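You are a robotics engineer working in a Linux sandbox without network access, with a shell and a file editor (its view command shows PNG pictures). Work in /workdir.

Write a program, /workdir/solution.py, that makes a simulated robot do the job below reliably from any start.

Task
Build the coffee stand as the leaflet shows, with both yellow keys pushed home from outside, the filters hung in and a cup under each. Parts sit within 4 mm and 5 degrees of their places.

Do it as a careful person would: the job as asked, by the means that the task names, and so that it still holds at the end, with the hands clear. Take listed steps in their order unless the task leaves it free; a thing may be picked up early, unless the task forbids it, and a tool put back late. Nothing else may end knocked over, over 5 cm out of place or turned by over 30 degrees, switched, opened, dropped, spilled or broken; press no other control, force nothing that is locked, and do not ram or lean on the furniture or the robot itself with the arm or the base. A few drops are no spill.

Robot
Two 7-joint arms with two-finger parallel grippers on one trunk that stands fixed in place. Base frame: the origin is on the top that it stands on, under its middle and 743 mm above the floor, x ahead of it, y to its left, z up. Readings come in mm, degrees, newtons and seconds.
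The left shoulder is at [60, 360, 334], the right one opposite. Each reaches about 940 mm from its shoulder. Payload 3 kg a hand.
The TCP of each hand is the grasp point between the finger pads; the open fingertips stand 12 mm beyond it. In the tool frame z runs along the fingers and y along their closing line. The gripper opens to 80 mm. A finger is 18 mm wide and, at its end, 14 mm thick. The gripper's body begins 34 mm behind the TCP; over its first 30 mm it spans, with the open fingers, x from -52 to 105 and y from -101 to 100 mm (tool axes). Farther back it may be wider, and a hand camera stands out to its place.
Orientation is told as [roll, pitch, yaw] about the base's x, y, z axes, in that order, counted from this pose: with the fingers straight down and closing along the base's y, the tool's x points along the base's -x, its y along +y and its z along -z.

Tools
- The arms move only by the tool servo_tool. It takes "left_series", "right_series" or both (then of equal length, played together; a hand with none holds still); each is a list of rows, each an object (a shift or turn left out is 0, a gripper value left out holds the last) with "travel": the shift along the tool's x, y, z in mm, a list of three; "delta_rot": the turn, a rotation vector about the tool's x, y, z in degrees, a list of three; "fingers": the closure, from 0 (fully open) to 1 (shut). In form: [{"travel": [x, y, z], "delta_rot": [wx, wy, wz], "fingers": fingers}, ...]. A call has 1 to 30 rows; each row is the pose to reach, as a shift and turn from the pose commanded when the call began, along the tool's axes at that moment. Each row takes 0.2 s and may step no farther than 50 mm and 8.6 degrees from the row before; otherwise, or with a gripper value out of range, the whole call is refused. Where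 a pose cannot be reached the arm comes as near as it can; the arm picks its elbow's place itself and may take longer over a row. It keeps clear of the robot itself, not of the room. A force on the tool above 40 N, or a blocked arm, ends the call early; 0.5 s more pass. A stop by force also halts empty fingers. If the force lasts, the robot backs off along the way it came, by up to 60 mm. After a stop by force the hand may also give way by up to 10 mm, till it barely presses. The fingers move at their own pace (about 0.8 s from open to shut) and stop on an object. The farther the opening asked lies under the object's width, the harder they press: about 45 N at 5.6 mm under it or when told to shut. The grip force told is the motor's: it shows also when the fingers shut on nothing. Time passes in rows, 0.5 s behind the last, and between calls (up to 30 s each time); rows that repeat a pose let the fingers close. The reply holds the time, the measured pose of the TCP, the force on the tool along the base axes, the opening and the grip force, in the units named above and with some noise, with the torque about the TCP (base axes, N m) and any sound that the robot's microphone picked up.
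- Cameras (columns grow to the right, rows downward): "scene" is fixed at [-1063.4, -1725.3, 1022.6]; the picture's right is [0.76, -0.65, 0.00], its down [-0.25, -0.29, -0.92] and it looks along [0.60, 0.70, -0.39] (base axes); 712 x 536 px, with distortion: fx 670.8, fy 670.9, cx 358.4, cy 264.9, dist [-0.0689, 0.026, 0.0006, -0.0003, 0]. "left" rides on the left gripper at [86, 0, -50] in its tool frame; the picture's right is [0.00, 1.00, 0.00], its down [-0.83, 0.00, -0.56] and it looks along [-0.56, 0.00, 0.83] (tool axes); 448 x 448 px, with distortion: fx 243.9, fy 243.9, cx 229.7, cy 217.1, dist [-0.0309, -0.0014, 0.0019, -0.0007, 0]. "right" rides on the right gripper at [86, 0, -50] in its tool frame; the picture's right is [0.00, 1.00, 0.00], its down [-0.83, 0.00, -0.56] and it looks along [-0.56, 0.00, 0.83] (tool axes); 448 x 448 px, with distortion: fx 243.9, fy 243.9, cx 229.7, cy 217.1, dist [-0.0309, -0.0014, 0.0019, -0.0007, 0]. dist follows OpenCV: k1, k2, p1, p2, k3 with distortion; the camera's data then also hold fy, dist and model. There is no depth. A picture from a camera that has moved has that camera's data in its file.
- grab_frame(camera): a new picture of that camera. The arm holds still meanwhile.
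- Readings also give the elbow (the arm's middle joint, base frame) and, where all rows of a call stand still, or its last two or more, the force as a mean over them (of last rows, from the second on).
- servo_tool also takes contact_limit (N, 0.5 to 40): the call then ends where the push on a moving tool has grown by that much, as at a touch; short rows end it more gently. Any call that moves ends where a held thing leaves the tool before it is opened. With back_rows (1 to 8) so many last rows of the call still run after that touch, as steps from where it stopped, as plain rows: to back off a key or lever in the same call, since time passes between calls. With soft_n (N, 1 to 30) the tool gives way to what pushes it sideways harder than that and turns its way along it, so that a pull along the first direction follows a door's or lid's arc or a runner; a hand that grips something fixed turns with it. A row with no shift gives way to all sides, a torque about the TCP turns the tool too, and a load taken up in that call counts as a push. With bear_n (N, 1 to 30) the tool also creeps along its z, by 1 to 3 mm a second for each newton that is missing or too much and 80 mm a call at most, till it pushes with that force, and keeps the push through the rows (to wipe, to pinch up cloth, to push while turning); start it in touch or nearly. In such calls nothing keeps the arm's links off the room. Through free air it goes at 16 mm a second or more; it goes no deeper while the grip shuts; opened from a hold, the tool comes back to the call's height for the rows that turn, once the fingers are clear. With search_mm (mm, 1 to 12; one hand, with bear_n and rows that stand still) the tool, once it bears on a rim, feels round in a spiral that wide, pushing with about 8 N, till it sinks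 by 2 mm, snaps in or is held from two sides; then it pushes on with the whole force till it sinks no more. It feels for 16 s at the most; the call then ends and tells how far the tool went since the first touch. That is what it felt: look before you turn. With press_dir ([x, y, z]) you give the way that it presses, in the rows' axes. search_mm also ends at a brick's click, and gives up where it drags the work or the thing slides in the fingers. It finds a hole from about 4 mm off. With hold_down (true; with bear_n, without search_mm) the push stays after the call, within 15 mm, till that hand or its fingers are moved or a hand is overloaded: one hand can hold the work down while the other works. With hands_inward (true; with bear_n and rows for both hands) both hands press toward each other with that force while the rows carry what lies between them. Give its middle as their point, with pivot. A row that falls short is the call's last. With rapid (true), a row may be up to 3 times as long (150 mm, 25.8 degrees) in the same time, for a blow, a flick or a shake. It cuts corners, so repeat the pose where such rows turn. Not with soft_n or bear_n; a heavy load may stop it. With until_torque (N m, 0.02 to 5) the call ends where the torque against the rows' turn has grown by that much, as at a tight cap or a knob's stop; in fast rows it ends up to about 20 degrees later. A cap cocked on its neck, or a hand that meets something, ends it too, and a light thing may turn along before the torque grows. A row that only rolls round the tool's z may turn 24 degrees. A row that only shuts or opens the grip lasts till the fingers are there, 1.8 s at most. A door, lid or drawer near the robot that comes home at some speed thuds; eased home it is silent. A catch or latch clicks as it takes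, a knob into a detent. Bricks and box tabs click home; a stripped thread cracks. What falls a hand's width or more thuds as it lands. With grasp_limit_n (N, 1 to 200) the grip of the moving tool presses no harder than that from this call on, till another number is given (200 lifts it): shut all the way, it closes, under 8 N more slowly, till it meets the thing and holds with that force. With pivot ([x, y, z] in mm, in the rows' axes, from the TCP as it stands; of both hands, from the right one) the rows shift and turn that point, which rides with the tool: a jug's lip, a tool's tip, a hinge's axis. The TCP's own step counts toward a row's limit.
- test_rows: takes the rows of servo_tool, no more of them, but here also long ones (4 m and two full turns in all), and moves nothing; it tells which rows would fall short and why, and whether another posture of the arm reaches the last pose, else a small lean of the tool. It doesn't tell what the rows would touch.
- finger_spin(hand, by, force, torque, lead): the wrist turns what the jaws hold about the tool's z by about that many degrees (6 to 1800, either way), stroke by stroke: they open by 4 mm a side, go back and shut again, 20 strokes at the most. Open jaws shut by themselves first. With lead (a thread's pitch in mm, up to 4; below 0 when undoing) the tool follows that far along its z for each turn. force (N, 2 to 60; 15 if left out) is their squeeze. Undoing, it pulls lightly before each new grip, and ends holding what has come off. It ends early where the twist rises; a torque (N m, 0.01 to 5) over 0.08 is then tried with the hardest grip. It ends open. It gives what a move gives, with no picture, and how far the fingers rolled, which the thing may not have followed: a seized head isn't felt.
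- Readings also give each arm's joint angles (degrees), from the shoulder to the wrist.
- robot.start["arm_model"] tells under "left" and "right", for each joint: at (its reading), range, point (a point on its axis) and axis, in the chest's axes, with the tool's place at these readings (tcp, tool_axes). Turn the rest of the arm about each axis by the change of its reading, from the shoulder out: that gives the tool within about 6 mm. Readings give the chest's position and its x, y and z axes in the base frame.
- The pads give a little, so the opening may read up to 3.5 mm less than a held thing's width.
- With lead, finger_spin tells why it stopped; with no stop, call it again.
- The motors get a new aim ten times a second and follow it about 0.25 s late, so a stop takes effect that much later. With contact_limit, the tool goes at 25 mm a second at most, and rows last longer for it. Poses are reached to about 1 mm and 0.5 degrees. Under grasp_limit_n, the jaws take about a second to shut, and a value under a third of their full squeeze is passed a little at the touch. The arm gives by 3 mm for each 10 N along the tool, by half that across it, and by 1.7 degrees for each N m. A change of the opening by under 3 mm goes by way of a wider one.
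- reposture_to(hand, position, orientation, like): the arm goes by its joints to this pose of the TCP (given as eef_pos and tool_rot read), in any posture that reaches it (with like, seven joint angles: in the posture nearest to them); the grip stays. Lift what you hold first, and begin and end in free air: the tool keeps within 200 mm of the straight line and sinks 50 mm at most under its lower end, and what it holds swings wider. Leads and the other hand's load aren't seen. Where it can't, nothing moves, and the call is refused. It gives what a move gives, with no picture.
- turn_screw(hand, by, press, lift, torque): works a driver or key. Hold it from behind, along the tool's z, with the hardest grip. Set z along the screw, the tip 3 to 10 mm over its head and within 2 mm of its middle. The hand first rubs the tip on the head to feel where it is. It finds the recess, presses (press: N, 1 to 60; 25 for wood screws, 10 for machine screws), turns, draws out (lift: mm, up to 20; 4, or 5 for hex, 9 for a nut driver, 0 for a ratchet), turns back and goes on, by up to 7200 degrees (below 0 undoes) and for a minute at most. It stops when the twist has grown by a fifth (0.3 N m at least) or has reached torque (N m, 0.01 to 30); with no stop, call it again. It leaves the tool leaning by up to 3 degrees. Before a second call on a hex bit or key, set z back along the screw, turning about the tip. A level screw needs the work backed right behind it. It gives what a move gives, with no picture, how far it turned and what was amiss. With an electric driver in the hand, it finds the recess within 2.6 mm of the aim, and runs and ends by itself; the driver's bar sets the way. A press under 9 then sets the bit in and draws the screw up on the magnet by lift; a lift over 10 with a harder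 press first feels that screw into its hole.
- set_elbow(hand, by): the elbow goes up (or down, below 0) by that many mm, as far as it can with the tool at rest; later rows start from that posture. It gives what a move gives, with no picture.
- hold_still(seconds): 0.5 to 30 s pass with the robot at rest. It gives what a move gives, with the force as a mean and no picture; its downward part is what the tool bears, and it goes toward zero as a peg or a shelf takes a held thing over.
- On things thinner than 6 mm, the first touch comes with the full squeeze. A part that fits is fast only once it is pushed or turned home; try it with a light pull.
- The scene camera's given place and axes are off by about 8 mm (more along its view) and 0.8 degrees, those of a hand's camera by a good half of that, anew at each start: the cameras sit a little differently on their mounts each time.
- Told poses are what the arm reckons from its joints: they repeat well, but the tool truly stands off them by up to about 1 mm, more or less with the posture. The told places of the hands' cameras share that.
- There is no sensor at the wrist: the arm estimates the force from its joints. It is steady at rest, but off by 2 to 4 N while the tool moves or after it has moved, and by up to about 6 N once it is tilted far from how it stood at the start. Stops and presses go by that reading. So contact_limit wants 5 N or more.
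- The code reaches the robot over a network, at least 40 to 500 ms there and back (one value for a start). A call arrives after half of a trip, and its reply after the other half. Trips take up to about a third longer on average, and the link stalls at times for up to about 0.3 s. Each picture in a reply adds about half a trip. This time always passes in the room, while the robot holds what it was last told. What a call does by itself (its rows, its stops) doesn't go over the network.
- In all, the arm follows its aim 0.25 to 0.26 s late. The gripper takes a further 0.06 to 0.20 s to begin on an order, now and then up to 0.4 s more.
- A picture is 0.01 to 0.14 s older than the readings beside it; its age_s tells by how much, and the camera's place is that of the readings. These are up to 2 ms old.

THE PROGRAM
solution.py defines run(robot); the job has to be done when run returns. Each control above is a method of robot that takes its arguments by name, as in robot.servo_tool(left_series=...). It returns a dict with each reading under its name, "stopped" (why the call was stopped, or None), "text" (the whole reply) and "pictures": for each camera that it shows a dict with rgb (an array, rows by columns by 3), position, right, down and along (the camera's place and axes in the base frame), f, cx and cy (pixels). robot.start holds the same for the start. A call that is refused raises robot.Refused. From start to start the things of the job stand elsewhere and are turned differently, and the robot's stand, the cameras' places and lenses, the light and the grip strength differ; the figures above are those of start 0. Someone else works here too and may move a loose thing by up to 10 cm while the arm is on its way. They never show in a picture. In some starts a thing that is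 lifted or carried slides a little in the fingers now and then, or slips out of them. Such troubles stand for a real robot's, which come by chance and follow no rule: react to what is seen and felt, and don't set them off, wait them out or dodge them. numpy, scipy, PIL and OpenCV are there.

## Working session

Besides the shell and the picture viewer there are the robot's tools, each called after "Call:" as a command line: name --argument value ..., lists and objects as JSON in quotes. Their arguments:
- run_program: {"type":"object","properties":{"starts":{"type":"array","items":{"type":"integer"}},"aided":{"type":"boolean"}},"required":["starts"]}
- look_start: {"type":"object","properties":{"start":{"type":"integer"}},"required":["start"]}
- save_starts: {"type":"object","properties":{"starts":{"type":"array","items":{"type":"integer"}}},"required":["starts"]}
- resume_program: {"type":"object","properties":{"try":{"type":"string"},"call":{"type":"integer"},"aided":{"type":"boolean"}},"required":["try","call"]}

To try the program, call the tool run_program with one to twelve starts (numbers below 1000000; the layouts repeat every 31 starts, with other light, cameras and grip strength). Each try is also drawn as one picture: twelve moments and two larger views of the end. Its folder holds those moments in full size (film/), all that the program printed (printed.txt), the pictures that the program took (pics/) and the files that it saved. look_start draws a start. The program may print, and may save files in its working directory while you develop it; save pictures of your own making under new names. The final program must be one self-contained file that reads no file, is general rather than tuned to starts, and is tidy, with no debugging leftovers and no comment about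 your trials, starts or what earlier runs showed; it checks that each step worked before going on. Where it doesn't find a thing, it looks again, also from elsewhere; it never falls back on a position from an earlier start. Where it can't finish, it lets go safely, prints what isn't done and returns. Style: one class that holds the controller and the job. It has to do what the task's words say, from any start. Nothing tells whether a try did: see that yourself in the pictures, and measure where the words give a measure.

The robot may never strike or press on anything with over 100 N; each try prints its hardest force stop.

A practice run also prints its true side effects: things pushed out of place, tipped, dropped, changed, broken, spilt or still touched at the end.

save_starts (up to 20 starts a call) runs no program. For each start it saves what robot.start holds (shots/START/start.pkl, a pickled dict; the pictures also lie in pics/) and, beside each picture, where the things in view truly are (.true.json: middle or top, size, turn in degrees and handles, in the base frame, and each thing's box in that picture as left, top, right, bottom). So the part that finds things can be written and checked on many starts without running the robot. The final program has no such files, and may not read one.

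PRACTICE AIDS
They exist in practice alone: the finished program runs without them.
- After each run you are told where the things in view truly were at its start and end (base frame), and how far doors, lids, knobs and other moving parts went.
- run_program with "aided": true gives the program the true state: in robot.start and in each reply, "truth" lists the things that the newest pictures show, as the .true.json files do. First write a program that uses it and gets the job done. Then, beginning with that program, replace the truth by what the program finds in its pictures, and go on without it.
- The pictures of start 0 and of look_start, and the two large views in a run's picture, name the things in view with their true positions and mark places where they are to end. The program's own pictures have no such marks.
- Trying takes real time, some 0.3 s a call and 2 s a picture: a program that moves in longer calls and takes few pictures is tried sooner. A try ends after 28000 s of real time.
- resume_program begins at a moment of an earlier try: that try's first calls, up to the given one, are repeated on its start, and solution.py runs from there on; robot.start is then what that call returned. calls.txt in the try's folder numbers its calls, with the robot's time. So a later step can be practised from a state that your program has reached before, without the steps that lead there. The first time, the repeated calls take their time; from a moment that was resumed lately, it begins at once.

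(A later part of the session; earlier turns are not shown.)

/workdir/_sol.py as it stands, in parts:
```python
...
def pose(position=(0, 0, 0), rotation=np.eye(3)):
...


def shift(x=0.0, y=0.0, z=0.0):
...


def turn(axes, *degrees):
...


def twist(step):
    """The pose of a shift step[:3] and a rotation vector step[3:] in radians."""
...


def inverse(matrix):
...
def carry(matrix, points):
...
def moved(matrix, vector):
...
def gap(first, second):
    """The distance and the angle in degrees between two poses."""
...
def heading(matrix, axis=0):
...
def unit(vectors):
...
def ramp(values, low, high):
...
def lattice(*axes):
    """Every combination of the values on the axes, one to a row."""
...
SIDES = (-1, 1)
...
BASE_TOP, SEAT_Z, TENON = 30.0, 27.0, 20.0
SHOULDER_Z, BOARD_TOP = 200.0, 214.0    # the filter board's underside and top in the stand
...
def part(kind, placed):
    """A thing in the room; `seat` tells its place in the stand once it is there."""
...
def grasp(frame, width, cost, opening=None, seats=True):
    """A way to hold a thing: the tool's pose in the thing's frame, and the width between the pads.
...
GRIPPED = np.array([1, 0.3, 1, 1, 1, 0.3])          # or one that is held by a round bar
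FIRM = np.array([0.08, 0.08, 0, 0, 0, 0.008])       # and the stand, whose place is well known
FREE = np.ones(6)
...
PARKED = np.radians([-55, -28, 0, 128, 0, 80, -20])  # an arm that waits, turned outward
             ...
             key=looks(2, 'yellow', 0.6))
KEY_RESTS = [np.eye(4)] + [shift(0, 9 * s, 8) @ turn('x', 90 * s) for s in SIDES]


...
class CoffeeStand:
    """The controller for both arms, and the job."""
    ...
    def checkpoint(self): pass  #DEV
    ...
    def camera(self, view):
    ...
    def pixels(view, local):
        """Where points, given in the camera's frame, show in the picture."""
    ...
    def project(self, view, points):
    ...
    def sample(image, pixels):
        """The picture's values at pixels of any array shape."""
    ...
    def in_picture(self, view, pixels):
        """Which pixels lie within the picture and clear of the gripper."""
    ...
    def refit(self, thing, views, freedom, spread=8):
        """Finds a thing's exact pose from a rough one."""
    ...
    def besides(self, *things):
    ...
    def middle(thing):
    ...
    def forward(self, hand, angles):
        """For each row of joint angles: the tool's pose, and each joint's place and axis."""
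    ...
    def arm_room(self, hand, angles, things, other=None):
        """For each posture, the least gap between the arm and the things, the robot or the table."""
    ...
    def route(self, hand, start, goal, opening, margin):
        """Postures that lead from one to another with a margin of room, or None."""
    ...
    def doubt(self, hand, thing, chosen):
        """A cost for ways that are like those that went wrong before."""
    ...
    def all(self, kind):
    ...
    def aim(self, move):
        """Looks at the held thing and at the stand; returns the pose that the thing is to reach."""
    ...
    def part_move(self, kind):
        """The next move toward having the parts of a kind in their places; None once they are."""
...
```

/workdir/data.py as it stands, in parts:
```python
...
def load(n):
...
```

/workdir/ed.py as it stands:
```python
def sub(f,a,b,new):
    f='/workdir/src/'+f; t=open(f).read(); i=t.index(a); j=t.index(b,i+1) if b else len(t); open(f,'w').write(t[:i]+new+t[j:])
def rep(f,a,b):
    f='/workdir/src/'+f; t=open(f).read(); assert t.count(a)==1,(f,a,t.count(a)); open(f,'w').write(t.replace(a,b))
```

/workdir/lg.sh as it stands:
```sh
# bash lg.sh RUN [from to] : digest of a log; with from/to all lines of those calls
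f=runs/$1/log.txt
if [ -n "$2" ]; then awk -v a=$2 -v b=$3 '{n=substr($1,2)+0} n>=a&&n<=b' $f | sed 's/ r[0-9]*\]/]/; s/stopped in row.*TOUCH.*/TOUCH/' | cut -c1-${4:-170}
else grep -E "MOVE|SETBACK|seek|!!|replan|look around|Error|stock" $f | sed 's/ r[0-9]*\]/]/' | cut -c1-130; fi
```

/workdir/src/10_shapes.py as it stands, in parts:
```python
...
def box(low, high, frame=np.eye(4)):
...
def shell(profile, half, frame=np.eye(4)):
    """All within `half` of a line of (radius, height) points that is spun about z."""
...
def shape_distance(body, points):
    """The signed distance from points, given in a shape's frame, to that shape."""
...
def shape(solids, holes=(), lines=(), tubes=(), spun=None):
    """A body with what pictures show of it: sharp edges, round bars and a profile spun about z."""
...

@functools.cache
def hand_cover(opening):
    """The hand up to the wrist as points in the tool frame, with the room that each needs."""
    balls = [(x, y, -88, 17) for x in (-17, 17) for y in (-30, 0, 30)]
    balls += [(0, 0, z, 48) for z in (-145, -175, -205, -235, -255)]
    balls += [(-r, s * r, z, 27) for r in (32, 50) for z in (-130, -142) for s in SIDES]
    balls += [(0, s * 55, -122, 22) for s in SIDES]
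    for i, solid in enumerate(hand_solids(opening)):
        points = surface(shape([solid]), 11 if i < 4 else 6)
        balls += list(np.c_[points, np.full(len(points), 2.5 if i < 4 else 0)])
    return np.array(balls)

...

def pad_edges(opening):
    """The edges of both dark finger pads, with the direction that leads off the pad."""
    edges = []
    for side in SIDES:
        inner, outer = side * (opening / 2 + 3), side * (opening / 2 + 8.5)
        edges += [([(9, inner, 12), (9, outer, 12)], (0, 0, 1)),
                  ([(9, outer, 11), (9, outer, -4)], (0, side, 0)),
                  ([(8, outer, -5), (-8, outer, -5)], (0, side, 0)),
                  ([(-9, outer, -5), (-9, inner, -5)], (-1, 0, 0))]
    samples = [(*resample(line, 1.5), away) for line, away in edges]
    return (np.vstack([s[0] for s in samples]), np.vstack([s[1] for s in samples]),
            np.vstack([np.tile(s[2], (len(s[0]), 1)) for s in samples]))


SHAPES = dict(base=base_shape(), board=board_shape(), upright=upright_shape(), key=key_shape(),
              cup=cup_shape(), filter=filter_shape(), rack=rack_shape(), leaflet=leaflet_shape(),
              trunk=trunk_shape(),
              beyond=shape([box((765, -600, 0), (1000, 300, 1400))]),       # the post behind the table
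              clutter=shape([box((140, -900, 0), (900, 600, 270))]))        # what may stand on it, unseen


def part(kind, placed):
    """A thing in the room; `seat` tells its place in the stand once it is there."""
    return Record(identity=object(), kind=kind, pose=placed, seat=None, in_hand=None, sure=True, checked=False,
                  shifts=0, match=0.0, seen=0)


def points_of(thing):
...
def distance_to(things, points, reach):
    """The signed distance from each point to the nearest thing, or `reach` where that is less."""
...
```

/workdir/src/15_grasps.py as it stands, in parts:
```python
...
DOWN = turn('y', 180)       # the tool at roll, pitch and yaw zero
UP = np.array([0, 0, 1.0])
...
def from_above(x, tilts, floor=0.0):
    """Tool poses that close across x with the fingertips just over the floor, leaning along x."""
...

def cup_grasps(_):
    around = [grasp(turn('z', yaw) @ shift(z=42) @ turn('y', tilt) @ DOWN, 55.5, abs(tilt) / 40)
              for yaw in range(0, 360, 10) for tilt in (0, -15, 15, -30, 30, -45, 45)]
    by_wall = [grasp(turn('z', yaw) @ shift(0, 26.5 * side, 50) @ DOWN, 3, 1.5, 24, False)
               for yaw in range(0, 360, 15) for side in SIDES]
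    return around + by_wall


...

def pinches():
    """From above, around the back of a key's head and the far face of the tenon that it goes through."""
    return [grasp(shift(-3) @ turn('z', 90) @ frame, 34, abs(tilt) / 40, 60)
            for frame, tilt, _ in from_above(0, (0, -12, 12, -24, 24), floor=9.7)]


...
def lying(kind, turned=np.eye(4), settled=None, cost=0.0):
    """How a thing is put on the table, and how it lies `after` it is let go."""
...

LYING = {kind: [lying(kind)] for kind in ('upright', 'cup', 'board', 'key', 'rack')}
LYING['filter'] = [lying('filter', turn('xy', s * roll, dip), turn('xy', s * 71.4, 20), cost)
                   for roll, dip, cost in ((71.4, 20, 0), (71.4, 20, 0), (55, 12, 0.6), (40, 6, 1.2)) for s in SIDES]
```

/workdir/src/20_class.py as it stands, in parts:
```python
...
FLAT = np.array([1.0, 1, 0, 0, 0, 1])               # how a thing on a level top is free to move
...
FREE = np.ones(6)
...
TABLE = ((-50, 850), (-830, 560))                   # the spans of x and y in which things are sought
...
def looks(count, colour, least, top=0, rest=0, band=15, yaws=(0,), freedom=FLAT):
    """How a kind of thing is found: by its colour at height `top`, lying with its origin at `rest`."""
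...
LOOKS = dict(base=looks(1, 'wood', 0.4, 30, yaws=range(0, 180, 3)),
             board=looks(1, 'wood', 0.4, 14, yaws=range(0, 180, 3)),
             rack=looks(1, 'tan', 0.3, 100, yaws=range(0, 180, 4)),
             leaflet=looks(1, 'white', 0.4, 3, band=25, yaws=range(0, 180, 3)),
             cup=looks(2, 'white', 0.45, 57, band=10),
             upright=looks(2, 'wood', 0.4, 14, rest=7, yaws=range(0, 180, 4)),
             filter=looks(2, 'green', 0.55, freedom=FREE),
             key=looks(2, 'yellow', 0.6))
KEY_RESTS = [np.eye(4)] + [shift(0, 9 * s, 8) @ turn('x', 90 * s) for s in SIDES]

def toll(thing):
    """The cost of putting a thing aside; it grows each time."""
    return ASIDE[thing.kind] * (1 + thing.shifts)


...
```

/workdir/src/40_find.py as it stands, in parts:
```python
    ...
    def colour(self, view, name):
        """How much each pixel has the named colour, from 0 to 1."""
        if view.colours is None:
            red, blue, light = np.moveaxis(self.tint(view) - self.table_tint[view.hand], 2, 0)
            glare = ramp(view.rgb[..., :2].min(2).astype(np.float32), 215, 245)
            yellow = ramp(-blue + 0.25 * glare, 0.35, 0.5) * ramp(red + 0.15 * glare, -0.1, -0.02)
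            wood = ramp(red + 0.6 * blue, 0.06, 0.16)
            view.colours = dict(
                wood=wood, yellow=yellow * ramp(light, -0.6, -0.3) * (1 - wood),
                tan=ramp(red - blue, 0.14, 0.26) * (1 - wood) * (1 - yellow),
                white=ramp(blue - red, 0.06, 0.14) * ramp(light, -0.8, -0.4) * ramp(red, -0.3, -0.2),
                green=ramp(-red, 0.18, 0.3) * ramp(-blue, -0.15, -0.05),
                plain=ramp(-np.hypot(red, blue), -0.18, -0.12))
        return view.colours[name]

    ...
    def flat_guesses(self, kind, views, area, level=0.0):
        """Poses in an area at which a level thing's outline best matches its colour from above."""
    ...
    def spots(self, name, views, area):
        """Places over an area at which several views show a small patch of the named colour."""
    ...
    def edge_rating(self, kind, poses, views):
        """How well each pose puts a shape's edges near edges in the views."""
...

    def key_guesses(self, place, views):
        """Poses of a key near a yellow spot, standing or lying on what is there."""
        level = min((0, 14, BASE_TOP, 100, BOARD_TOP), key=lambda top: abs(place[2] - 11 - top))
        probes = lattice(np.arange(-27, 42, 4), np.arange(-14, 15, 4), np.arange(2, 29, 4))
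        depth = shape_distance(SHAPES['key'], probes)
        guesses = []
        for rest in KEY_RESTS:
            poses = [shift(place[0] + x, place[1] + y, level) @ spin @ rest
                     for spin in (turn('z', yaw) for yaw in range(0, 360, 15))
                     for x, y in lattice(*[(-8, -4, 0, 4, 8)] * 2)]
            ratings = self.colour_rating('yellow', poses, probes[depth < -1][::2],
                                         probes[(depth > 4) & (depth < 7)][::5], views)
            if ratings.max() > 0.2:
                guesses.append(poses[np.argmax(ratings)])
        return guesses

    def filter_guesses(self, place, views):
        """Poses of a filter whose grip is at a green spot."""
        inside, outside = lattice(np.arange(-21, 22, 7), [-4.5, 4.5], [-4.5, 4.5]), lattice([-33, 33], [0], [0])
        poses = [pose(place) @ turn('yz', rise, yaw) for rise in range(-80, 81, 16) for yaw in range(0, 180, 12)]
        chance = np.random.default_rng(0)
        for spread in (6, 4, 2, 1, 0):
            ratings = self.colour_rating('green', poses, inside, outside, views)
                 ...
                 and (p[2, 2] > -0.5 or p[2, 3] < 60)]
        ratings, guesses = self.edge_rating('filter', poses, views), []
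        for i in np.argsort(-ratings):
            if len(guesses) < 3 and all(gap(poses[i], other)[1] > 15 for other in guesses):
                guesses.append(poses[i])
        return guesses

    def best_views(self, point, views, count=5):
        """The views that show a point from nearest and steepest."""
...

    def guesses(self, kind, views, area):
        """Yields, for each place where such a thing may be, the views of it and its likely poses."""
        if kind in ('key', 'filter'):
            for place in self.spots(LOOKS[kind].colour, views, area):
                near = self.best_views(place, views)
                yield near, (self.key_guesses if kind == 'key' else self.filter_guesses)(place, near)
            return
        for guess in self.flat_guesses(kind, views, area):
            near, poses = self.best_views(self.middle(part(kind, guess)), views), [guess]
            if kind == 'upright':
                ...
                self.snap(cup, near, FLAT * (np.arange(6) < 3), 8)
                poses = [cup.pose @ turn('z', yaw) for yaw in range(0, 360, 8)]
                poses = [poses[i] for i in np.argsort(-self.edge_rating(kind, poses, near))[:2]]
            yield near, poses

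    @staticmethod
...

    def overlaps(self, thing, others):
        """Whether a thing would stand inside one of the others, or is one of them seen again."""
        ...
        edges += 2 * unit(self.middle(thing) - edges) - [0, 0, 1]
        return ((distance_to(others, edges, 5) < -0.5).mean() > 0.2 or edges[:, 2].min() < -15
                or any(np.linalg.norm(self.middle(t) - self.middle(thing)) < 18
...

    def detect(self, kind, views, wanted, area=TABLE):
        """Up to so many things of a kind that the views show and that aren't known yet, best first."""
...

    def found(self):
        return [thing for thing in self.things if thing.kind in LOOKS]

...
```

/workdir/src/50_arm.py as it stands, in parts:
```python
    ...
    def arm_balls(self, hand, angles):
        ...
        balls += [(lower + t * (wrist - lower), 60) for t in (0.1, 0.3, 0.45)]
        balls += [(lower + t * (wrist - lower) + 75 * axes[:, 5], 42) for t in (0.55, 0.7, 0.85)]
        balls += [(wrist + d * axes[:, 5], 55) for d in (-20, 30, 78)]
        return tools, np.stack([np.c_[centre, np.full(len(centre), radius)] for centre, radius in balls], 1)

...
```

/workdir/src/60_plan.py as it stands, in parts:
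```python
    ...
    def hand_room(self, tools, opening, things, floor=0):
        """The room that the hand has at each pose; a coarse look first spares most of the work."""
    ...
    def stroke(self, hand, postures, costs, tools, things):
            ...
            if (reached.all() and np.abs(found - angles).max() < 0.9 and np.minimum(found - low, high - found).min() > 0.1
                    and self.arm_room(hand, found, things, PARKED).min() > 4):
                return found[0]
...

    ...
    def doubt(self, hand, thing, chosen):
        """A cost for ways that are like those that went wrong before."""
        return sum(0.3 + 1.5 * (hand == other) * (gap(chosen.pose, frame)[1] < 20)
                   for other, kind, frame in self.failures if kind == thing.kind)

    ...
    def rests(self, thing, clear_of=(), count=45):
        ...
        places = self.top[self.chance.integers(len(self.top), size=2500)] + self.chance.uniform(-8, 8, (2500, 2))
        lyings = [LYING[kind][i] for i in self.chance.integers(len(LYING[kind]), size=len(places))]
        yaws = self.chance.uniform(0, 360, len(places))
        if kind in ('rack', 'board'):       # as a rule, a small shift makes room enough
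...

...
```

View /workdir/v/m.png

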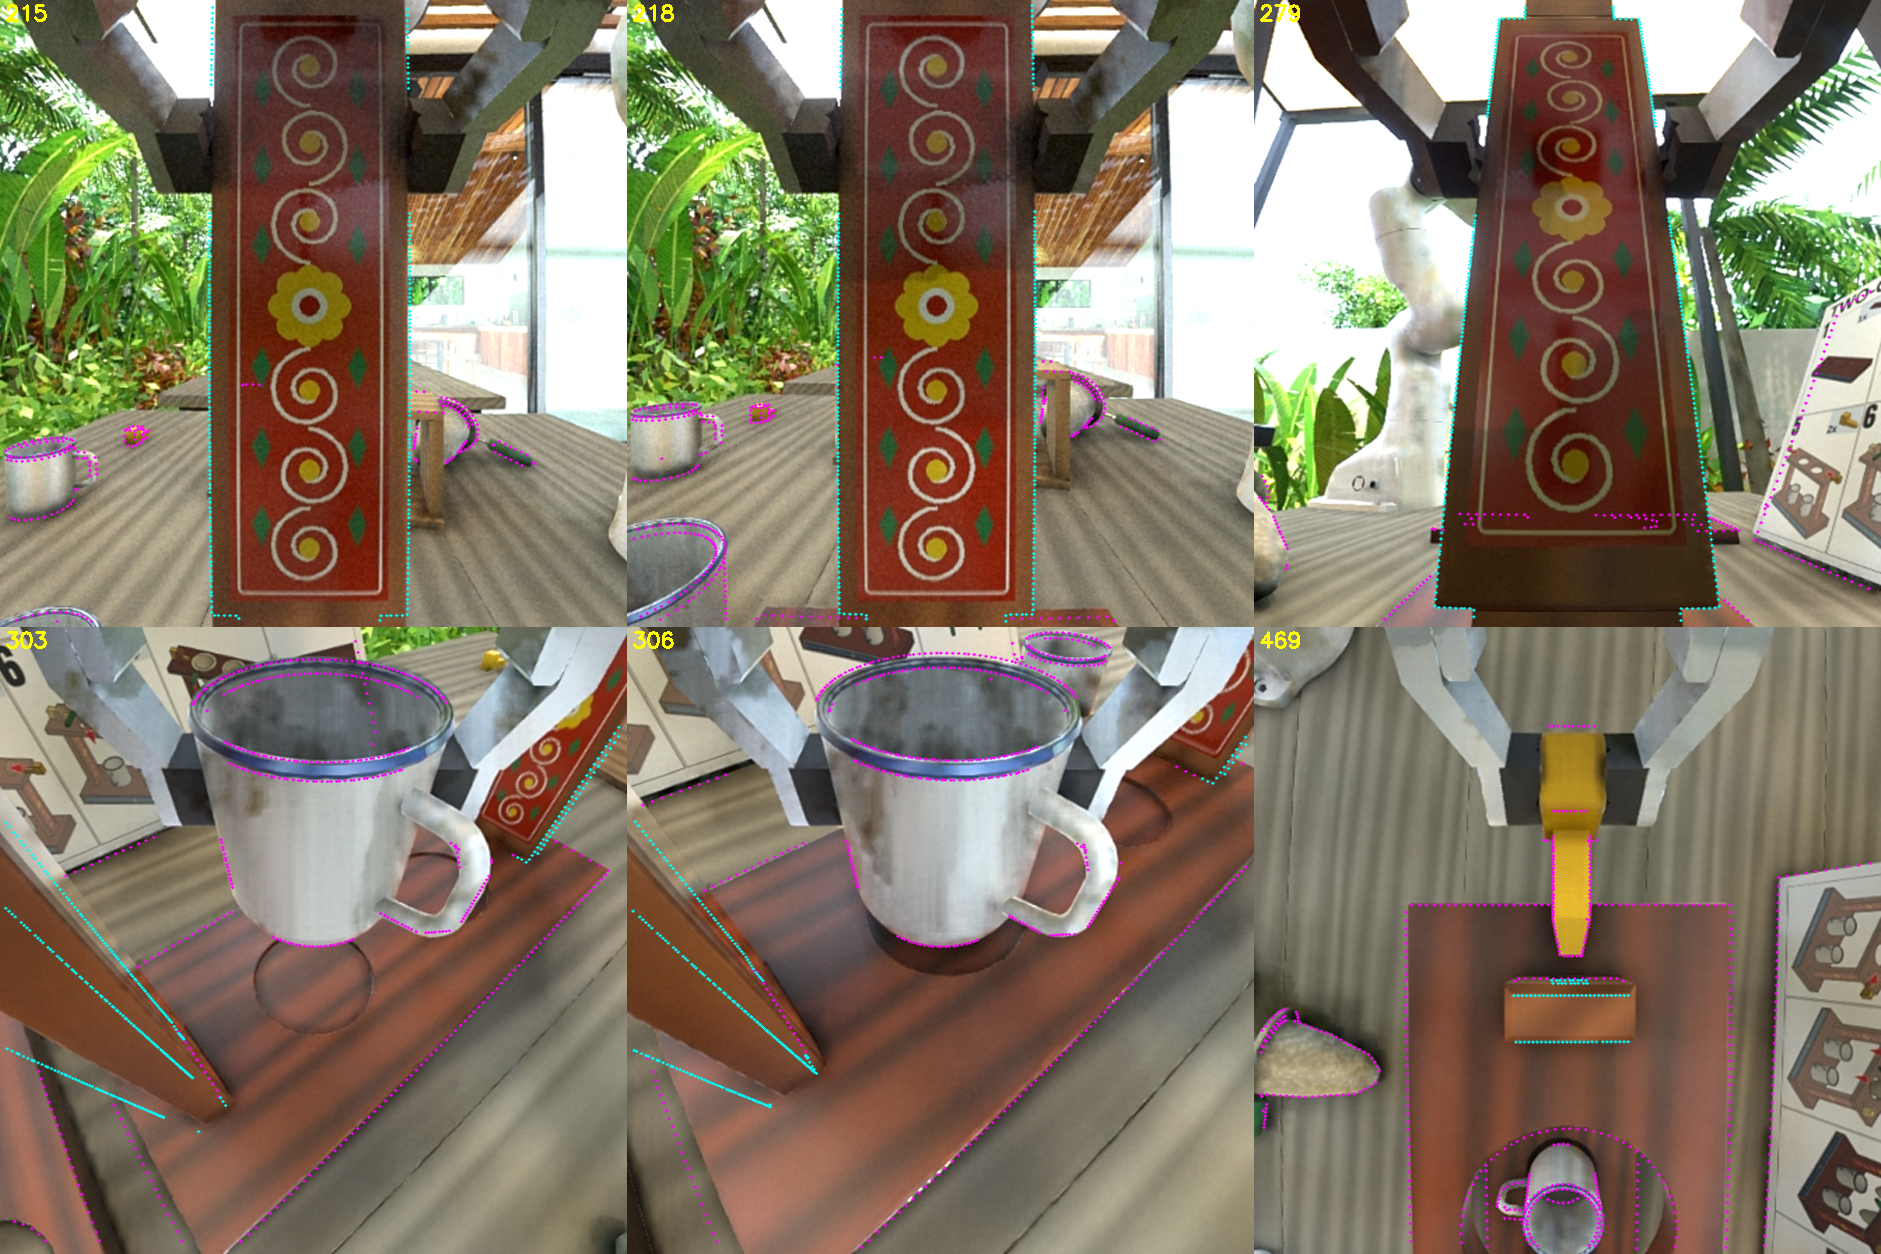

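```bash
cd /workdir; bash lg.sh 015_start12 500 516 140; cat > t22.py <<'E'
from shots import *
import __main__
class U(pickle.Unpickler):
    def find_class(s,m,n): return super().find_class(m,n)
def ck(run,c):
    job=CoffeeStand.__new__(CoffeeStand); vars(job).update(pickle.load(open(f'runs/{run}/ck{c}.pkl','rb'))); return job
if __name__=='__main__':
    job=ck('015_start12',500)
    for t in job.things: t.sure=True
    k=[t for t in job.all('key') if not t.seat][0]; k.pose=moved(k.pose,np.array([342.1,153.8,11])-job.middle(k))
    m=job.part_move('key'); print(m.hand,np.degrees(m.taking()),np.degrees(m.setting)); print(np.degrees(job.arms['left'].limits))
    job.held['left']=k;k.in_hand=inverse(m.grasp.pose)
    w=job.route('left',m.taking(),m.setting,16,25)
    for q in w: print(np.degrees(q),job.forward('left',q)[0][0,:3,3],job.arm_room('left',q[None],job.besides(k)))
E
python3 t22.py
```

```text
[500 877s]   look r
[500 877s] confirm key 0.74 0.74 191 [0.5 0.4]
[500 877s] seek key True [342.1 153.8  11. ] [0. 0. 1.]
[500 877s]     truth [([354.0, -225.0, 225.0], -89.0, 0), ([342.0, 154.0, 11.0], 92.0, 0)] [([348.0, -96.0, 15.0], -88.0)] mine [([353.7, -2
[500 877s] MOVE key left to 1 True [343.7  35.8 213.5] cost 3.5 w 16
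[501 879s]   repos r dq=0 [230.8 131.6 332.7] F [ 1.7 -0.5 -1.9] op 80.1 
[502 881s]   repos r dq=1 [ 492.1 -124.1  373.3] F [ 3.4  0.5 -0.1] op 80.1 
[503 884s]   repos r dq=1 [ 501.5 -464.   416.6] F [ 1.2 -0.5  1.2] op 80.1 
[504 886s]   repos r dq=2 [ 293.3 -691.6  458.9] F [ 1.3 -0.6  1.4] op 80.1 
[505 888s]   repos l dq=0 [467.5 695.6 381.7] F [ 0.9 -1.2  2.2] op 33.6 
[506 890s]   repos l dq=6 [589.1 417.3 240.7] F [ 1.4 -0.1  0.9] op 33.6 
[507 892s]   repos l dq=3 [340.2 195.8 102.7] F [-1.3 -0.6 -1.5] op 33.6 
[508 892s]   look l
[508 892s] confirm key 0.84 0.84 103 [1.  0.2]
[509 894s]   servo l  [341.4 184.   54.4] F [-0.2 -0.9 -1.2] op 33.6 
[510 897s]   servo l contac=7 [340.9 173.1  16. ] F [ 0.   0.2 -0.5] op 33.6 
[511 898s]   servo l  [341.8 173.1  15.9] F [-0.3  0.5 -0.5] op 15.6 
[512 899s]   servo l contac=25 [341.1 173.3  25.9] F [-0.4  0.7 -1. ] op 15.6 
[513 901s]   servo l  [341.9 173.2 106.1] F [-0.4 -0.6 -1.3] op 15.6 
[514 903s]   repos l dq=1 [424.6 230.2 137.1] F [-1.1  0.1 -1.1] op 15.6 
[515 903s]   reposture_to left REFUSED it found no way there; nothing moved
[516 906s]   servo l contac=15 [419.1 238.2 175.5] F [-1.3 -0.4 -0.5] op 15.6 
[516 906s] SETBACK holding the left arm was stopped on its way: it found no way there; nothing movedTraceback (most recent call last):
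  File "/workdir/t22.py", line 8, in <module>
    job=ck('015_start12',500)
  File "/workdir/t22.py", line 6, in ck
    job=CoffeeStand.__new__(CoffeeStand); vars(job).update(pickle.load(open(f'runs/{run}/ck{c}.pkl','rb'))); return job
                                                                       ~~~~^^^^^^^^^^^^^^^^^^^^^^^^^^^^^^
FileNotFoundError: [Errno 2] No such file or directory: 'runs/015_start12/ck500.pkl'
```

```bash
cd /workdir; sed -i "s/ck('015_start12',500)/ck('015_start12',480)/" t22.py; sed -i "s/k.pose=moved(k.pose,np.array(\[342.1,153.8,11\])-job.middle(k))/k.pose=shift(342.1,153.8,0)@turn('z',-88)@shift(-7)/" t22.py; python3 t22.py
```

```text
left [  17.94   12.88   -7.49  147.22 -134.39  -23.11 -120.05] [ 17.01 -30.9   24.41 157.32  33.58  45.93 108.99]
[[-164.  -99. -164.    6. -164.  -33. -209.]
 [ 164.   99.  164.  169.  164.  179.  119.]]
[  4.32  -5.81  24.59 116.06   0.19  37.82  73.97] [604.4   54.04 466.14] [38.]
[  4.65 -19.65  14.01 137.63  15.23  30.84  52.82] [562.85 182.24 415.31] [38.]
[ 17.01 -30.9   24.41 157.32  33.58  45.93 108.99] [341.62  89.67 279.15] [-56.94]
```

```bash
cd /workdir
cp -r src /tmp/src_ctx5; python3 - <<'E'
from ed import *
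# ---- arm mirrored
rep('50_arm.py',"""        balls += [(lower + t * (wrist - lower) + 75 * axes[:, 5], 42) for t in (0.55, 0.7, 0.85)]
        balls += [(wrist + d * axes[:, 5], 55) for d in (-20, 30, 78)]""","""        inward = axes[:, 5] * (-1 if hand == 'left' else 1)     # the forearm passes on this side of the wrist
        balls += [(lower + t * (wrist - lower) + 75 * inward, 42) for t in (0.55, 0.7, 0.85)]
        balls += [(wrist + d * inward, 57) for d in (-20, 30, 78)]""")
rep('60_plan.py',"self.arm_room(hand, found, things, PARKED).min() > 4","self.arm_room(hand, found, things, PARKED).min() > 6")
rep('60_plan.py',"""        return sum(0.3 + 1.5 * (hand == other) * (gap(chosen.pose, frame)[1] < 20)
                   for other, kind, frame in self.failures if kind == thing.kind)""","""        return sum(0.4 + 1.5 * (gap(chosen.pose, frame)[1] < 20)
                   for other, kind, frame in self.failures if (other, kind) == (hand, thing.kind))""")
# ---- grasps for fallen things
sub('15_grasps.py','def cup_grasps','def pinches','''def cup_grasps(up):
    """Around its body; where it only has to be moved, also by its wall or, upside down, by its foot."""
    around = [grasp(turn('z', yaw) @ shift(z=42) @ turn('y', tilt) @ DOWN @ shift(z=-3 * (abs(tilt) > 40)), 55.5, abs(tilt) / 40)
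              for yaw in range(0, 360, 10) for tilt in (0, -15, 15, -30, 30, -45, 45)]
    by_wall = [grasp(turn('z', yaw) @ shift(0, 26.5 * side, 50) @ DOWN, 3, 1.5, 24, False)
               for yaw in range(0, 360, 15) for side in SIDES]
    by_foot = [grasp(turn('z', yaw) @ shift(z=16) @ turn('y', tilt) @ shift(z=-3), 55.5, 1, seats=False)
               for yaw in range(0, 360, 10) for tilt in (-45, 45)]
    return around + by_wall if up[2] > -0.5 else by_foot


def key_grasps(up):
    """Across its head; where it only has to be moved or stood up, also by the head's front and back."""
    across = [grasp(frame, 16, abs(tilt) / 40 + 0.3 * (yaw == 0), 34)
              for frame, tilt, yaw in from_above(-12, (0, -15, 15, -30, 30, -40, 40, -48, 48))]
    lengthwise = [grasp(shift(-10, 0, 12) @ turn('x', roll) @ shift(z=10.8 + abs(roll) / 17) @ turn('z', yaw) @ DOWN,
                        20, 1 + abs(roll) / 40, 40, False)
                  for roll in (0, -20, 20, -35, 35, -45, 45, -52, 52) for yaw in (90, -90)]
    by_corner = [grasp(shift(-10, 0, 11) @ turn('y', tilt) @ shift(z=10) @ turn('z', yaw) @ DOWN, 16, 1, 34, False)
                 for tilt in (38, 45, 52, 128, 135, 142) for yaw in (0, 180)]
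    return across + lengthwise + (by_corner if up[2] < 0.7 else [])


''')
rep('15_grasps.py',"34, abs(tilt) / 40, 60)","34, abs(tilt) / 40, 68)")
rep('15_grasps.py',"""LYING = {kind: [lying(kind)] for kind in ('upright', 'cup', 'board', 'key', 'rack')}
""","""LYING = {kind: [lying(kind)] for kind in ('upright', 'cup', 'board', 'key', 'rack')}    # the proper way is the first
LYING['cup'] += [lying('cup', turn('zy', s * 57, 90)) for s in SIDES] + [lying('cup', turn('x', 180))]
LYING['key'] += [lying('key', turn(*way)) for way in (('x', 90), ('x', -90), ('y', -90), ('x', 180))]
""")
rep('15_grasps.py',"FIRM = np.array([0.08, 0.08, 0, 0, 0, 0.008])       # and the stand, whose place is well known","FIRM = np.array([0.03, 0.03, 0, 0, 0, 0.004])       # and the stand, whose place is well known")
rep('15_grasps.py',"KEY_RESTS = [np.eye(4)] + [shift(0, 9 * s, 8) @ turn('x', 90 * s) for s in SIDES]\n","""ALIKE = dict(cup=('cup', 'leaflet'), key=('key', 'upright'), upright=('upright',),
             board=('base', 'upright'))             # the things whose colour may be taken for a kind's own
LEVELS = (0, 14, SEAT_Z, BASE_TOP, 100, BOARD_TOP)  # the heights of the tops that a thing may lie on
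""")
rep('60_plan.py',"""        lyings = [LYING[kind][i] for i in self.chance.integers(len(LYING[kind]), size=len(places))]
""","""        ways = LYING[kind]
        if kind in ('cup', 'key'):          # one that is upside down gets upright by way of its side
            ways = ways[:1] if thing.pose[2, 2] > -0.5 else ways[1:-1]
        lyings = [ways[i] for i in self.chance.integers(len(ways), size=len(places))]
""")
E
python3 - <<'E'
import sys; sys.path.insert(0,'/workdir')
from dev import *
for k in ('cup','key'):
    for l in LYING[k]: print(k,l.pose[2,:3].round(2),l.pose[2,3].round(1))
kk=part('key',np.eye(4)); job=CoffeeStand(Record(start=load(0)[0][0]['start']))
for g in key_grasps(np.array([0,1,0]))[18:]:
    print(g.width, g.pose[:3,2].round(2), 'self %.1f'%job.hand_room([g.pose],g.width+3,[kk],-99)[0], [round(float(job.hand_room([l.pose@g.pose],g.opening,[])[0]),1) for l in LYING['key']])
E
```

```text
cup [0. 0. 1.] 0.0
cup [-0.54 -0.84  0.  ] 28.5
cup [-0.54  0.84  0.  ] 28.5
cup [ 0.  0. -1.] 57.8
key [0. 0. 1.] 0.0
key [0. 1. 0.] 8.0
key [ 0. -1.  0.] 8.0
key [1. 0. 0.] 20.0
key [ 0.  0. -1.] 22.0
20 [ 0.  0. -1.] self 1.5 [10.8, -103.5, -69.0, -95.5, -283.8]
20 [ 0. -0. -1.] self 1.5 [10.8, -69.0, -103.5, -95.5, -283.8]
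20 [ 0.   -0.34 -0.94] self 1.4 [8.9, -70.3, -124.5, -95.5, -270.1]
20 [ 0.   -0.34 -0.94] self 1.4 [8.9, -18.5, -124.5, -95.5, -270.1]
20 [ 0.    0.34 -0.94] self 1.4 [8.9, -124.5, -18.5, -95.5, -270.1]
20 [ 0.    0.34 -0.94] self 1.4 [8.9, -124.5, -70.3, -95.5, -270.1]
20 [ 0.   -0.57 -0.82] self 1.1 [7.5, -41.9, -182.2, -95.5, -241.0]
20 [ 0.   -0.57 -0.82] self 1.1 [0.1, -5.3, -182.2, -95.5, -241.0]
20 [ 0.    0.57 -0.82] self 1.1 [0.1, -182.2, -5.3, -95.5, -241.0]
20 [ 0.    0.57 -0.82] self 1.1 [7.5, -182.2, -41.9, -95.5, -241.0]
20 [ 0.   -0.71 -0.71] self 0.8 [6.7, -22.9, -215.7, -95.5, -213.7]
20 [ 0.   -0.71 -0.71] self 0.8 [-18.9, 2.7, -215.7, -95.5, -213.7]
20 [ 0.    0.71 -0.71] self 0.8 [-18.9, -215.7, 2.7, -95.5, -213.7]
20 [ 0.    0.71 -0.71] self 0.8 [6.7, -215.7, -22.9, -95.5, -213.7]
20 [ 0.   -0.79 -0.62] self 0.6 [3.4, -9.0, -236.1, -95.5, -191.2]
20 [ 0.   -0.79 -0.62] self 0.6 [-31.8, 3.9, -236.1, -95.5, -191.2]
20 [ 0.    0.79 -0.62] self 0.6 [-31.8, -236.1, 3.9, -95.5, -191.2]
20 [ 0.    0.79 -0.62] self 0.6 [3.4, -236.1, -9.0, -95.5, -191.2]
16 [-0.62  0.   -0.79] self 1.5 [3.9, -97.5, -97.5, -36.2, -230.1]
16 [-0.62  0.   -0.79] self 1.5 [-9.0, -97.5, -97.5, -1.0, -230.1]
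16 [-0.71  0.   -0.71] self 1.5 [3.2, -97.5, -97.5, -23.3, -210.2]
16 [-0.71  0.   -0.71] self 1.5 [-22.3, -97.5, -97.5, 2.2, -210.2]
16 [-0.79  0.   -0.62] self 1.5 [-0.0, -97.5, -97.5, -10.0, -187.8]
16 [-0.79  0.   -0.62] self 1.5 [-35.2, -97.5, -97.5, 2.9, -187.8]
16 [-0.79  0.    0.62] self -88.8 [-187.8, -97.5, -97.5, 2.9, -35.2]
16 [-0.79  0.    0.62] self -88.8 [-187.8, -97.5, -97.5, -10.0, -0.0]
16 [-0.71  0.    0.71] self -111.2 [-210.2, -97.5, -97.5, 2.2, -22.3]
16 [-0.71  0.    0.71] self -111.2 [-210.2, -97.5, -97.5, -23.3, 3.2]
16 [-0.62  0.    0.79] self -131.1 [-230.1, -97.5, -97.5, -1.0, -9.0]
16 [-0.62  0.    0.79] self -131.1 [-230.1, -97.5, -97.5, -36.2, 3.9]Traceback (most recent call last):
  File "<stdin>", line 42, in <module>
  File "/workdir/ed.py", line 4, in rep
    f='/workdir/src/'+f; t=open(f).read(); assert t.count(a)==1,(f,a,t.count(a)); open(f,'w').write(t.replace(a,b))
                                                  ^^^^^^^^^^^^^
AssertionError: ('/workdir/src/15_grasps.py', 'FIRM = np.array([0.08, 0.08, 0, 0, 0, 0.008])       # and the stand, whose place is well known', 0)
```

```bash
cd /workdir; grep -n "FIRM =\|KEY_RESTS =\|^LYING\|^HANDS\|def lying\|def toll" src/*.py; python3 - <<'E'
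from ed import *
rep('20_class.py',"FIRM = np.array([0.08, 0.08, 0, 0, 0, 0.008]) ","FIRM = np.array([0.03, 0.03, 0, 0, 0, 0.004]) ")
rep('20_class.py',"KEY_RESTS = [np.eye(4)] + [shift(0, 9 * s, 8) @ turn('x', 90 * s) for s in SIDES]\n","""ALIKE = dict(cup=('cup', 'leaflet'), key=('key', 'upright'), upright=('upright',),
             board=('base', 'upright'))             # the things whose colour may be taken for a kind's own
LEVELS = (0, 14, SEAT_Z, BASE_TOP, 100, BOARD_TOP)  # the heights of the tops that a thing may lie on
""")
rep('60_plan.py',"""        lyings = [LYING[kind][i] for i in self.chance.integers(len(LYING[kind]), size=len(places))]
""","""        lyings = self.chance.choice(ways_to_lay(thing), len(places))
""")
rep('20_class.py',"def toll(thing):",'''def ways_to_lay(thing):
    """A cup or key that has fallen over is turned most of the way up, and does the rest by itself.

    One that is upside down gets there by way of its side.
    """
    ways, up = LYING[thing.kind], thing.pose[2, :3]
    if thing.kind not in ('cup', 'key') or up[2] > 0.7:
        return ways if thing.kind == 'filter' else ways[:1]
    aims = [pose(rotation=way.pose[:3, :3]) for way in (ways[:1] if up[2] > -0.5 else ways[1:-1])]
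    return [lying(thing.kind, aim @ twist(np.r_[0, 0, 0, 0.35 * unit(np.cross(up, aim[2, :3]))]), aim) for aim in aims]


def toll(thing):''')
rep('15_grasps.py',"for tilt in (38, 45, 52, 128, 135, 142) for","for tilt in (45, 52, 128, 135) for")

# ---- stray finder
sub('40_find.py','    def key_guesses','    def filter_guesses','''    def clue(self, kind, view):
        """Two pictures: where a view shows a kind's colour, and which of its pixels can tell."""
        telling = self.in_picture(view, lattice(*map(np.arange, view.rgb.shape[:2]))[:, ::-1]).reshape(view.rgb.shape[:2])
        telling = telling.astype(np.uint8)
        for thing in (t for t in self.things if t.kind in ALIKE[kind]):
            local = carry(inverse(self.camera(view)), points_of(thing))
            if (local[:, 2] > 20).any():
                hull = cv2.convexHull(self.pixels(view, local[local[:, 2] > 20]).round().astype(np.int32))
                cv2.fillConvexPoly(telling, hull, 0)
        colour = self.colour(view, 'paint' if kind == 'upright' else LOOKS[kind].colour)
        return cv2.GaussianBlur(np.dstack([colour * telling, telling]).astype(np.float32), (0, 0), 1.5)

    def stray_guesses(self, kind, views, area):
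        """Yields, place by place, the likely poses of a thing that may have fallen anyhow."""
        body, clues, chance = SHAPES[kind], [self.clue(kind, view) for view in views], np.random.default_rng(0)
        size, middle = np.linalg.norm(body.high - body.low), (body.low + body.high) / 2
        inside, outside = colour_probes(kind)

        def share(points, chosen):
            total = sum(self.sample(clues[i], self.project(views[i], points.reshape(-1, 3))) for i in chosen)
            return (total[:, 0] / (total[:, 1] + 0.7)).reshape(points.shape[:-1])

        def rate(poses, chosen):
            points = self.spread(poses @ pose(-middle), np.r_[inside, outside])[..., :3]
            shares = share(points, chosen)
            return (shares[:, :len(inside)].mean(1) - shares[:, len(inside):].mean(1)
                    - 0.3 * ramp(points[:, :len(inside), 2].min(1), -1, -15))

        def varied(poses, spread, lean):
            steps = chance.normal(0, 1, (len(poses), 6)) * spread * np.r_[1, 1, 1, np.array([lean, lean, 1]) * 3 / size]
            poses = poses.copy()
            poses[:, :3, 3] += steps[:, :3]
            poses[:, :3, :3] = Rotation.from_rotvec(steps[:, 3:]).as_matrix() @ poses[:, :3, :3]
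            return poses

        cells = lattice(*[np.arange(low, high, 8) for low, high in area], np.r_[6:110:8, 206:250:8])
        support = share(cells, range(len(views))) - 0.15 * ramp(cells[:, 2], 30, 200)
        cells, support = cells[support > 0.3], support[support > 0.3]
        fellows = distance_to([t for t in self.things if t.kind in (*ALIKE[kind], 'trunk')], cells, 9)
        cells, support = cells[fellows > 8], support[fellows > 8]
        for _ in range(4):
            if not len(cells):
                return
            place = cells[np.argmax(support)]
            around = np.linalg.norm(cells - place, axis=1) < size / 2
            near = self.best_views(place, views)
            chosen, lean = [i for i, view in enumerate(views) if any(view is v for v in near)], float(size > 200)
            seeds = chance.choice(cells[around], 3000, p=support[around] ** 4 / (support[around] ** 4).sum())
            cells, support = cells[~around], support[~around]
            spins = Rotation.from_rotvec(np.outer(chance.uniform(0, 7, 3000), UP)).as_matrix()
            spins = spins @ chance.choice([way.pose[:3, :3] for way in LYING[kind]], 3000)
            spins[:int(1500 * lean)] = Rotation.random(3000, chance).as_matrix()[:int(1500 * lean)]
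            poses = np.tile(np.eye(4), (3000, 1, 1))
            poses[:, :3, :3], poses[:, :3, 3] = spins, seeds + (spins @ (middle - chance.choice(inside, 3000))[..., None])[..., 0]
            poses = poses[np.argsort(-rate(poses, chosen))[:80]]
            for spread in (10, 7, 5, 3, 2, 1):
                brood = np.concatenate([poses[None], varied(np.tile(poses, (20, 1, 1)), spread * size ** 0.5 / 10, lean).reshape(20, -1, 4, 4)])
                ratings = rate(brood.reshape(-1, 4, 4), chosen).reshape(21, -1)
                poses, ratings = brood[ratings.argmax(0), np.arange(len(poses))], ratings.max(0)
            poses = [p @ pose(-middle) for p in poses[ratings > max(0.75 * ratings.max(), 0.1)]]
            yield near, self.best_guesses(kind, poses, near, 6)

    def best_guesses(self, kind, poses, views, count):
        """Those of the poses whose edges fit the views best, and that differ from each other."""
        guesses = []
        for i in np.argsort(-self.edge_rating(kind, poses, views)):
            if len(guesses) < count and all(np.any(np.greater(gap(poses[i], other), (20, 15))) for other in guesses):
                guesses.append(poses[i])
        return guesses

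''')
rep('40_find.py',"""        ratings, guesses = self.edge_rating('filter', poses, views), []
        for i in np.argsort(-ratings):
            if len(guesses) < 3 and all(gap(poses[i], other)[1] > 15 for other in guesses):
                guesses.append(poses[i])
        return guesses
""","""        return self.best_guesses('filter', poses, views, 3)
""")
rep('40_find.py',"""                wood=wood, yellow""","""                wood=wood, paint=ramp(red, 0.6, 0.9), yellow""")
rep('10_shapes.py',"def pad_edges(opening):",'''@functools.cache
def colour_probes(kind):
    """Points within a shape, where its colour shows, and points just around it."""
    body, chance = SHAPES[kind], np.random.default_rng(0)
    points = chance.uniform(body.low - 12, body.high + 12, (20000, 3))
    depth = shape_distance(dict(upright=PAINTED, cup=FILLED).get(kind, body), points)
    level = (np.abs(points[:, 2] - (body.low[2] + body.high[2]) / 2) < 4) | (kind not in ('upright', 'board'))
    return points[depth < -1.5][:40], points[(depth > 5) & (depth < 10) & level][:50]


def pad_edges(opening):''')
rep('10_shapes.py',"def part(kind, placed):","""PAINTED = shape([box((28, -21, -7), (182, 21, 7))])     # the red part of an upright
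FILLED = shape([shell([(0, 24), (0, 34)], 27)])         # the bulk of a cup


def part(kind, placed):""")
rep('10_shapes.py',"# what may stand on it, unseen\n\n\nPAINTED","# what may stand on it, unseen\nPAINTED")
E
grep -n "def spots" -B2 -A3 src/40_find.py; ls runs/015_start17/shot* | xargs -n1 basename | tr '\n' ' '
```

```text
src/15_grasps.py:96:def lying(kind, turned=np.eye(4), settled=None, cost=0.0):
src/15_grasps.py:107:LYING = {kind: [lying(kind)] for kind in ('upright', 'cup', 'board', 'key', 'rack')}    # the proper way is the first
src/15_grasps.py:108:LYING['cup'] += [lying('cup', turn('zy', s * 57, 90)) for s in SIDES] + [lying('cup', turn('x', 180))]
src/15_grasps.py:109:LYING['key'] += [lying('key', turn(*way)) for way in (('x', 90), ('x', -90), ('y', -90), ('x', 180))]
src/15_grasps.py:110:LYING['filter'] = [lying('filter', turn('xy', s * roll, dip), turn('xy', s * 71.4, 20), cost)
src/20_class.py:1:HANDS = ('left', 'right')
src/20_class.py:7:FIRM = np.array([0.08, 0.08, 0, 0, 0, 0.008])       # and the stand, whose place is well known
src/20_class.py:46:KEY_RESTS = [np.eye(4)] + [shift(0, 9 * s, 8) @ turn('x', 90 * s) for s in SIDES]
src/20_class.py:49:def toll(thing):
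67-            best[max(i - apart, 0):i + apart + 1, max(j - apart, 0):j + apart + 1] = 0
68-
69:    def spots(self, name, views, area):
70-        """Places over an area at which several views show a small patch of the named colour."""
71-        patches, rays = [], []
72-        for view in views:
shot003.pkl shot006.pkl shot009.pkl shot011.pkl shot016.pkl shot018.pkl shot021.pkl shot023.pkl shot026.pkl shot029.pkl shot031.pkl shot033.pkl shot036.pkl shot044.pkl shot051.pkl shot056.pkl shot064.pkl shot071.pkl shot076.pkl shot086.pkl shot093.pkl shot100.pkl shot111.pkl shot113.pkl shot116.pkl shot118.pkl shot128.pkl shot133.pkl shot145.pkl shot148.pkl shot156.pkl shot164.pkl shot174.pkl shot177.pkl shot184.pkl shot191.pkl shot199.pkl shot202.pkl shot204.pkl shot210.pkl shot213.pkl shot216.pkl shot218.pkl shot224.pkl shot226.pkl shot229.pkl shot231.pkl shot234.pkl shot237.pkl shot239.pkl shot241.pkl shot243.pkl shot245.pkl shot247.pkl shot249.pkl shot251.pkl shot255.pkl shot259.pkl shot262.pkl shot270.pkl shot283.pkl shot287.pkl shot290.pkl shot292.pkl shot304.pkl shot307.pkl shot312.pkl shot315.pkl shot318.pkl shot320.pkl shot325.pkl shot327.pkl shot330.pkl shot332.pkl shot335.pkl shot338.pkl shot340.pkl shot342.pkl shot344.pkl shot346.pkl shot348.pkl shot350.pkl shot353.pkl shot361.pkl shot370.pkl shot373.pkl shot382.pkl shot394.pkl shot397.pkl shot401.pkl shot403.pkl shot407.pkl shot411.pkl shot420.pkl shot423.pkl shot426.pkl shot428.pkl shot433.pkl shot435.pkl shot438.pkl shot440.pkl shot443.pkl shot446.pkl shot448.pkl shot450.pkl shot452.pkl shot454.pkl shot456.pkl shot458.pkl shot461.pkl shot469.pkl shot478.pkl shot481.pkl shot489.pkl shot502.pkl shot505.pkl shot509.pkl shot511.pkl shot515.pkl shot525.pkl 
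```

```bash
cd /workdir; python3 - <<'E'
from ed import *
sub('40_find.py','    def guesses(self','            near, poses = self.best_views(self.middle(part','''    def guesses(self, kind, views, area):
        """Yields, for each place where such a thing may be, the views of it and its likely poses."""
        if kind == 'filter':
            for place in self.spots('green', views, area):
                near = self.best_views(place, views)
                yield near, self.filter_guesses(place, near)
        for guess in self.flat_guesses(kind, views, area) if LOOKS[kind].top else ():
''')
rep('40_find.py',"""                poses = [cup.pose @ turn('z', yaw) for yaw in range(0, 360, 8)]
                poses = [poses[i] for i in np.argsort(-self.edge_rating(kind, poses, near))[:2]]
            yield near, poses
""","""                poses = self.handle_guesses(cup, near)
            yield near, poses
        if kind in ALIKE:
            yield from self.stray_guesses(kind, views, area)

    def handle_guesses(self, cup, views):
        return self.best_guesses('cup', [cup.pose @ turn('z', yaw) for yaw in range(0, 360, 8)], views, 2)
""")
sub('40_find.py','    def detect(self','    def found(self','''    def flattened(self, thing):
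        """The nearest pose in which a thing lies flat on the table or on another thing."""
        way = max(LYING[thing.kind], key=lambda way: way.pose[2, :3] @ thing.pose[2, :3])
        spin = Rotation.align_vectors(UP, thing.pose[:3, :3] @ way.pose[2, :3])[0].as_matrix()
        placed = pose(self.middle(thing), spin) @ pose(-self.middle(thing)) @ thing.pose
        under = np.r_[self.middle(thing)[None], (points_of(thing)[::9] + self.middle(thing)) / 2] * [1, 1, 0]
        levels = [level for level in LEVELS
                  if not level or distance_to(self.besides(thing), under + (level - 1) * UP, 1).min() < 0]
        placed[2, 3] = min(way.pose[2, 3] + np.array(levels), key=lambda z: abs(z - placed[2, 3]))
        return placed

    def locate(self, thing, views, spread=8):
        """Fits a thing to the views. One that can fall is taken to lie flat unless it clearly leans."""
        if thing.kind not in ALIKE:
            return self.refit(thing, views, LOOKS[thing.kind].freedom, spread)
        if thing.kind in ('upright', 'board') and thing.pose[2, 2] < 0:     # both its faces are alike
            thing.pose = thing.pose @ shift(z=14 * (thing.kind == 'board')) @ turn('x', 180)
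        flat, leaning = part(thing.kind, self.flattened(thing)), part(thing.kind, thing.pose)
        known, self.things = self.things, self.besides(thing)
        self.refit(flat, views, FLAT, spread)
        if flat.match < 0.7:
            self.refit(leaning, views, FREE, spread)
            again = part(thing.kind, self.flattened(leaning))
            self.refit(again, views, FLAT, spread / 2)
            flat = max(flat, again, key=merit)
        best = leaning if leaning.match > flat.match + 0.12 and merit(leaning) > merit(flat) else flat
        self.things, thing.pose, thing.match, thing.seen = known, best.pose, best.match, best.seen

    def detect(self, kind, views, wanted, area=TABLE):
        """Up to so many things of a kind that the views show and that aren't known yet, best first."""
        found = []
        for near, poses in self.guesses(kind, views, area):
            tries = [part(kind, p) for p in poses]
            tries = [t for t in tries if not self.overlaps(t, self.things + [f for f in found if plain(f)], 0.5)]
            for thing in tries:
                self.locate(thing, near)
            if self.chatty: print('   ', kind, [(self.middle(t).round(), t.pose[2, :3].round(1), round(heading(t.pose)), round(float(t.match), 2), int(t.seen)) for t in tries])  #DEV
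            tries = [t for t in tries if t.match > LOOKS[kind].least and not self.overlaps(t, self.things)]
            ranked, found = sorted(found + sorted(tries, key=merit)[-1:], key=lambda t: -t.match), []
            for thing in ranked:
                found += [] if self.overlaps(thing, found) else [thing]
            if sum(map(plain, found)) >= wanted:
                break
        return found[:wanted]

''')
rep('40_find.py',"def overlaps(self, thing, others):","def overlaps(self, thing, others, share=0.2):")
rep('40_find.py',"< -0.5).mean() > 0.2 or","< -0.5).mean() > share or")
rep('20_class.py',"def toll(thing):",'''def merit(thing):
    """How much of the views a fitted thing explains: its matched edge points, less those that aren't."""
    return thing.match * (thing.seen + 15) - 0.35 * thing.seen


def plain(thing):
    """Whether a fitted thing is beyond doubt."""
    return thing.match > LOOKS[thing.kind].least + 0.2


def toll(thing):''')
rep('20_class.py',"key=looks(2, 'yellow', 0.6))","key=looks(2, 'yellow', 0.55))")
E
cat t5.py; cat all5.sh; cat data.py | head -30
```

```text
from dev import *
ns=[int(a) for a in sys.argv[1:]] or range(31)
for n in ns:
    job,V,T=mk(n); job.chatty=len(ns)==1; t0=time.time(); job.take_stock(V)
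    print(n,'%.0fs'%(time.time()-t0),compare(job,T),flush=True)
    pickle.dump((job.things,job.mount,job.table_tint),open(f'sv/w{n}.pkl','wb'))
if len(ns)==1: mont([overlay(job,V[i],job.things,1.4) for i in (0,1,3,5,6,7)],'v/a.png',3)
export OMP_NUM_THREADS=1 OPENBLAS_NUM_THREADS=1; (python3 t5.py $(seq 0 15) > v/o1.txt & sleep 2; python3 t5.py $(seq 16 30) > v/o2.txt; wait); cat v/o1.txt v/o2.txt | awk 'NF>2'
import pickle,numpy as np
def load(n):
    S=pickle.load(open(f'/workdir/sv/{n}.pkl','rb')); T={}
    for s in S:
        for t in s['truth'] or []: T[(t['name'],tuple(t['centre']))]=t
    return S,[T[k] for k in sorted(T)]
```

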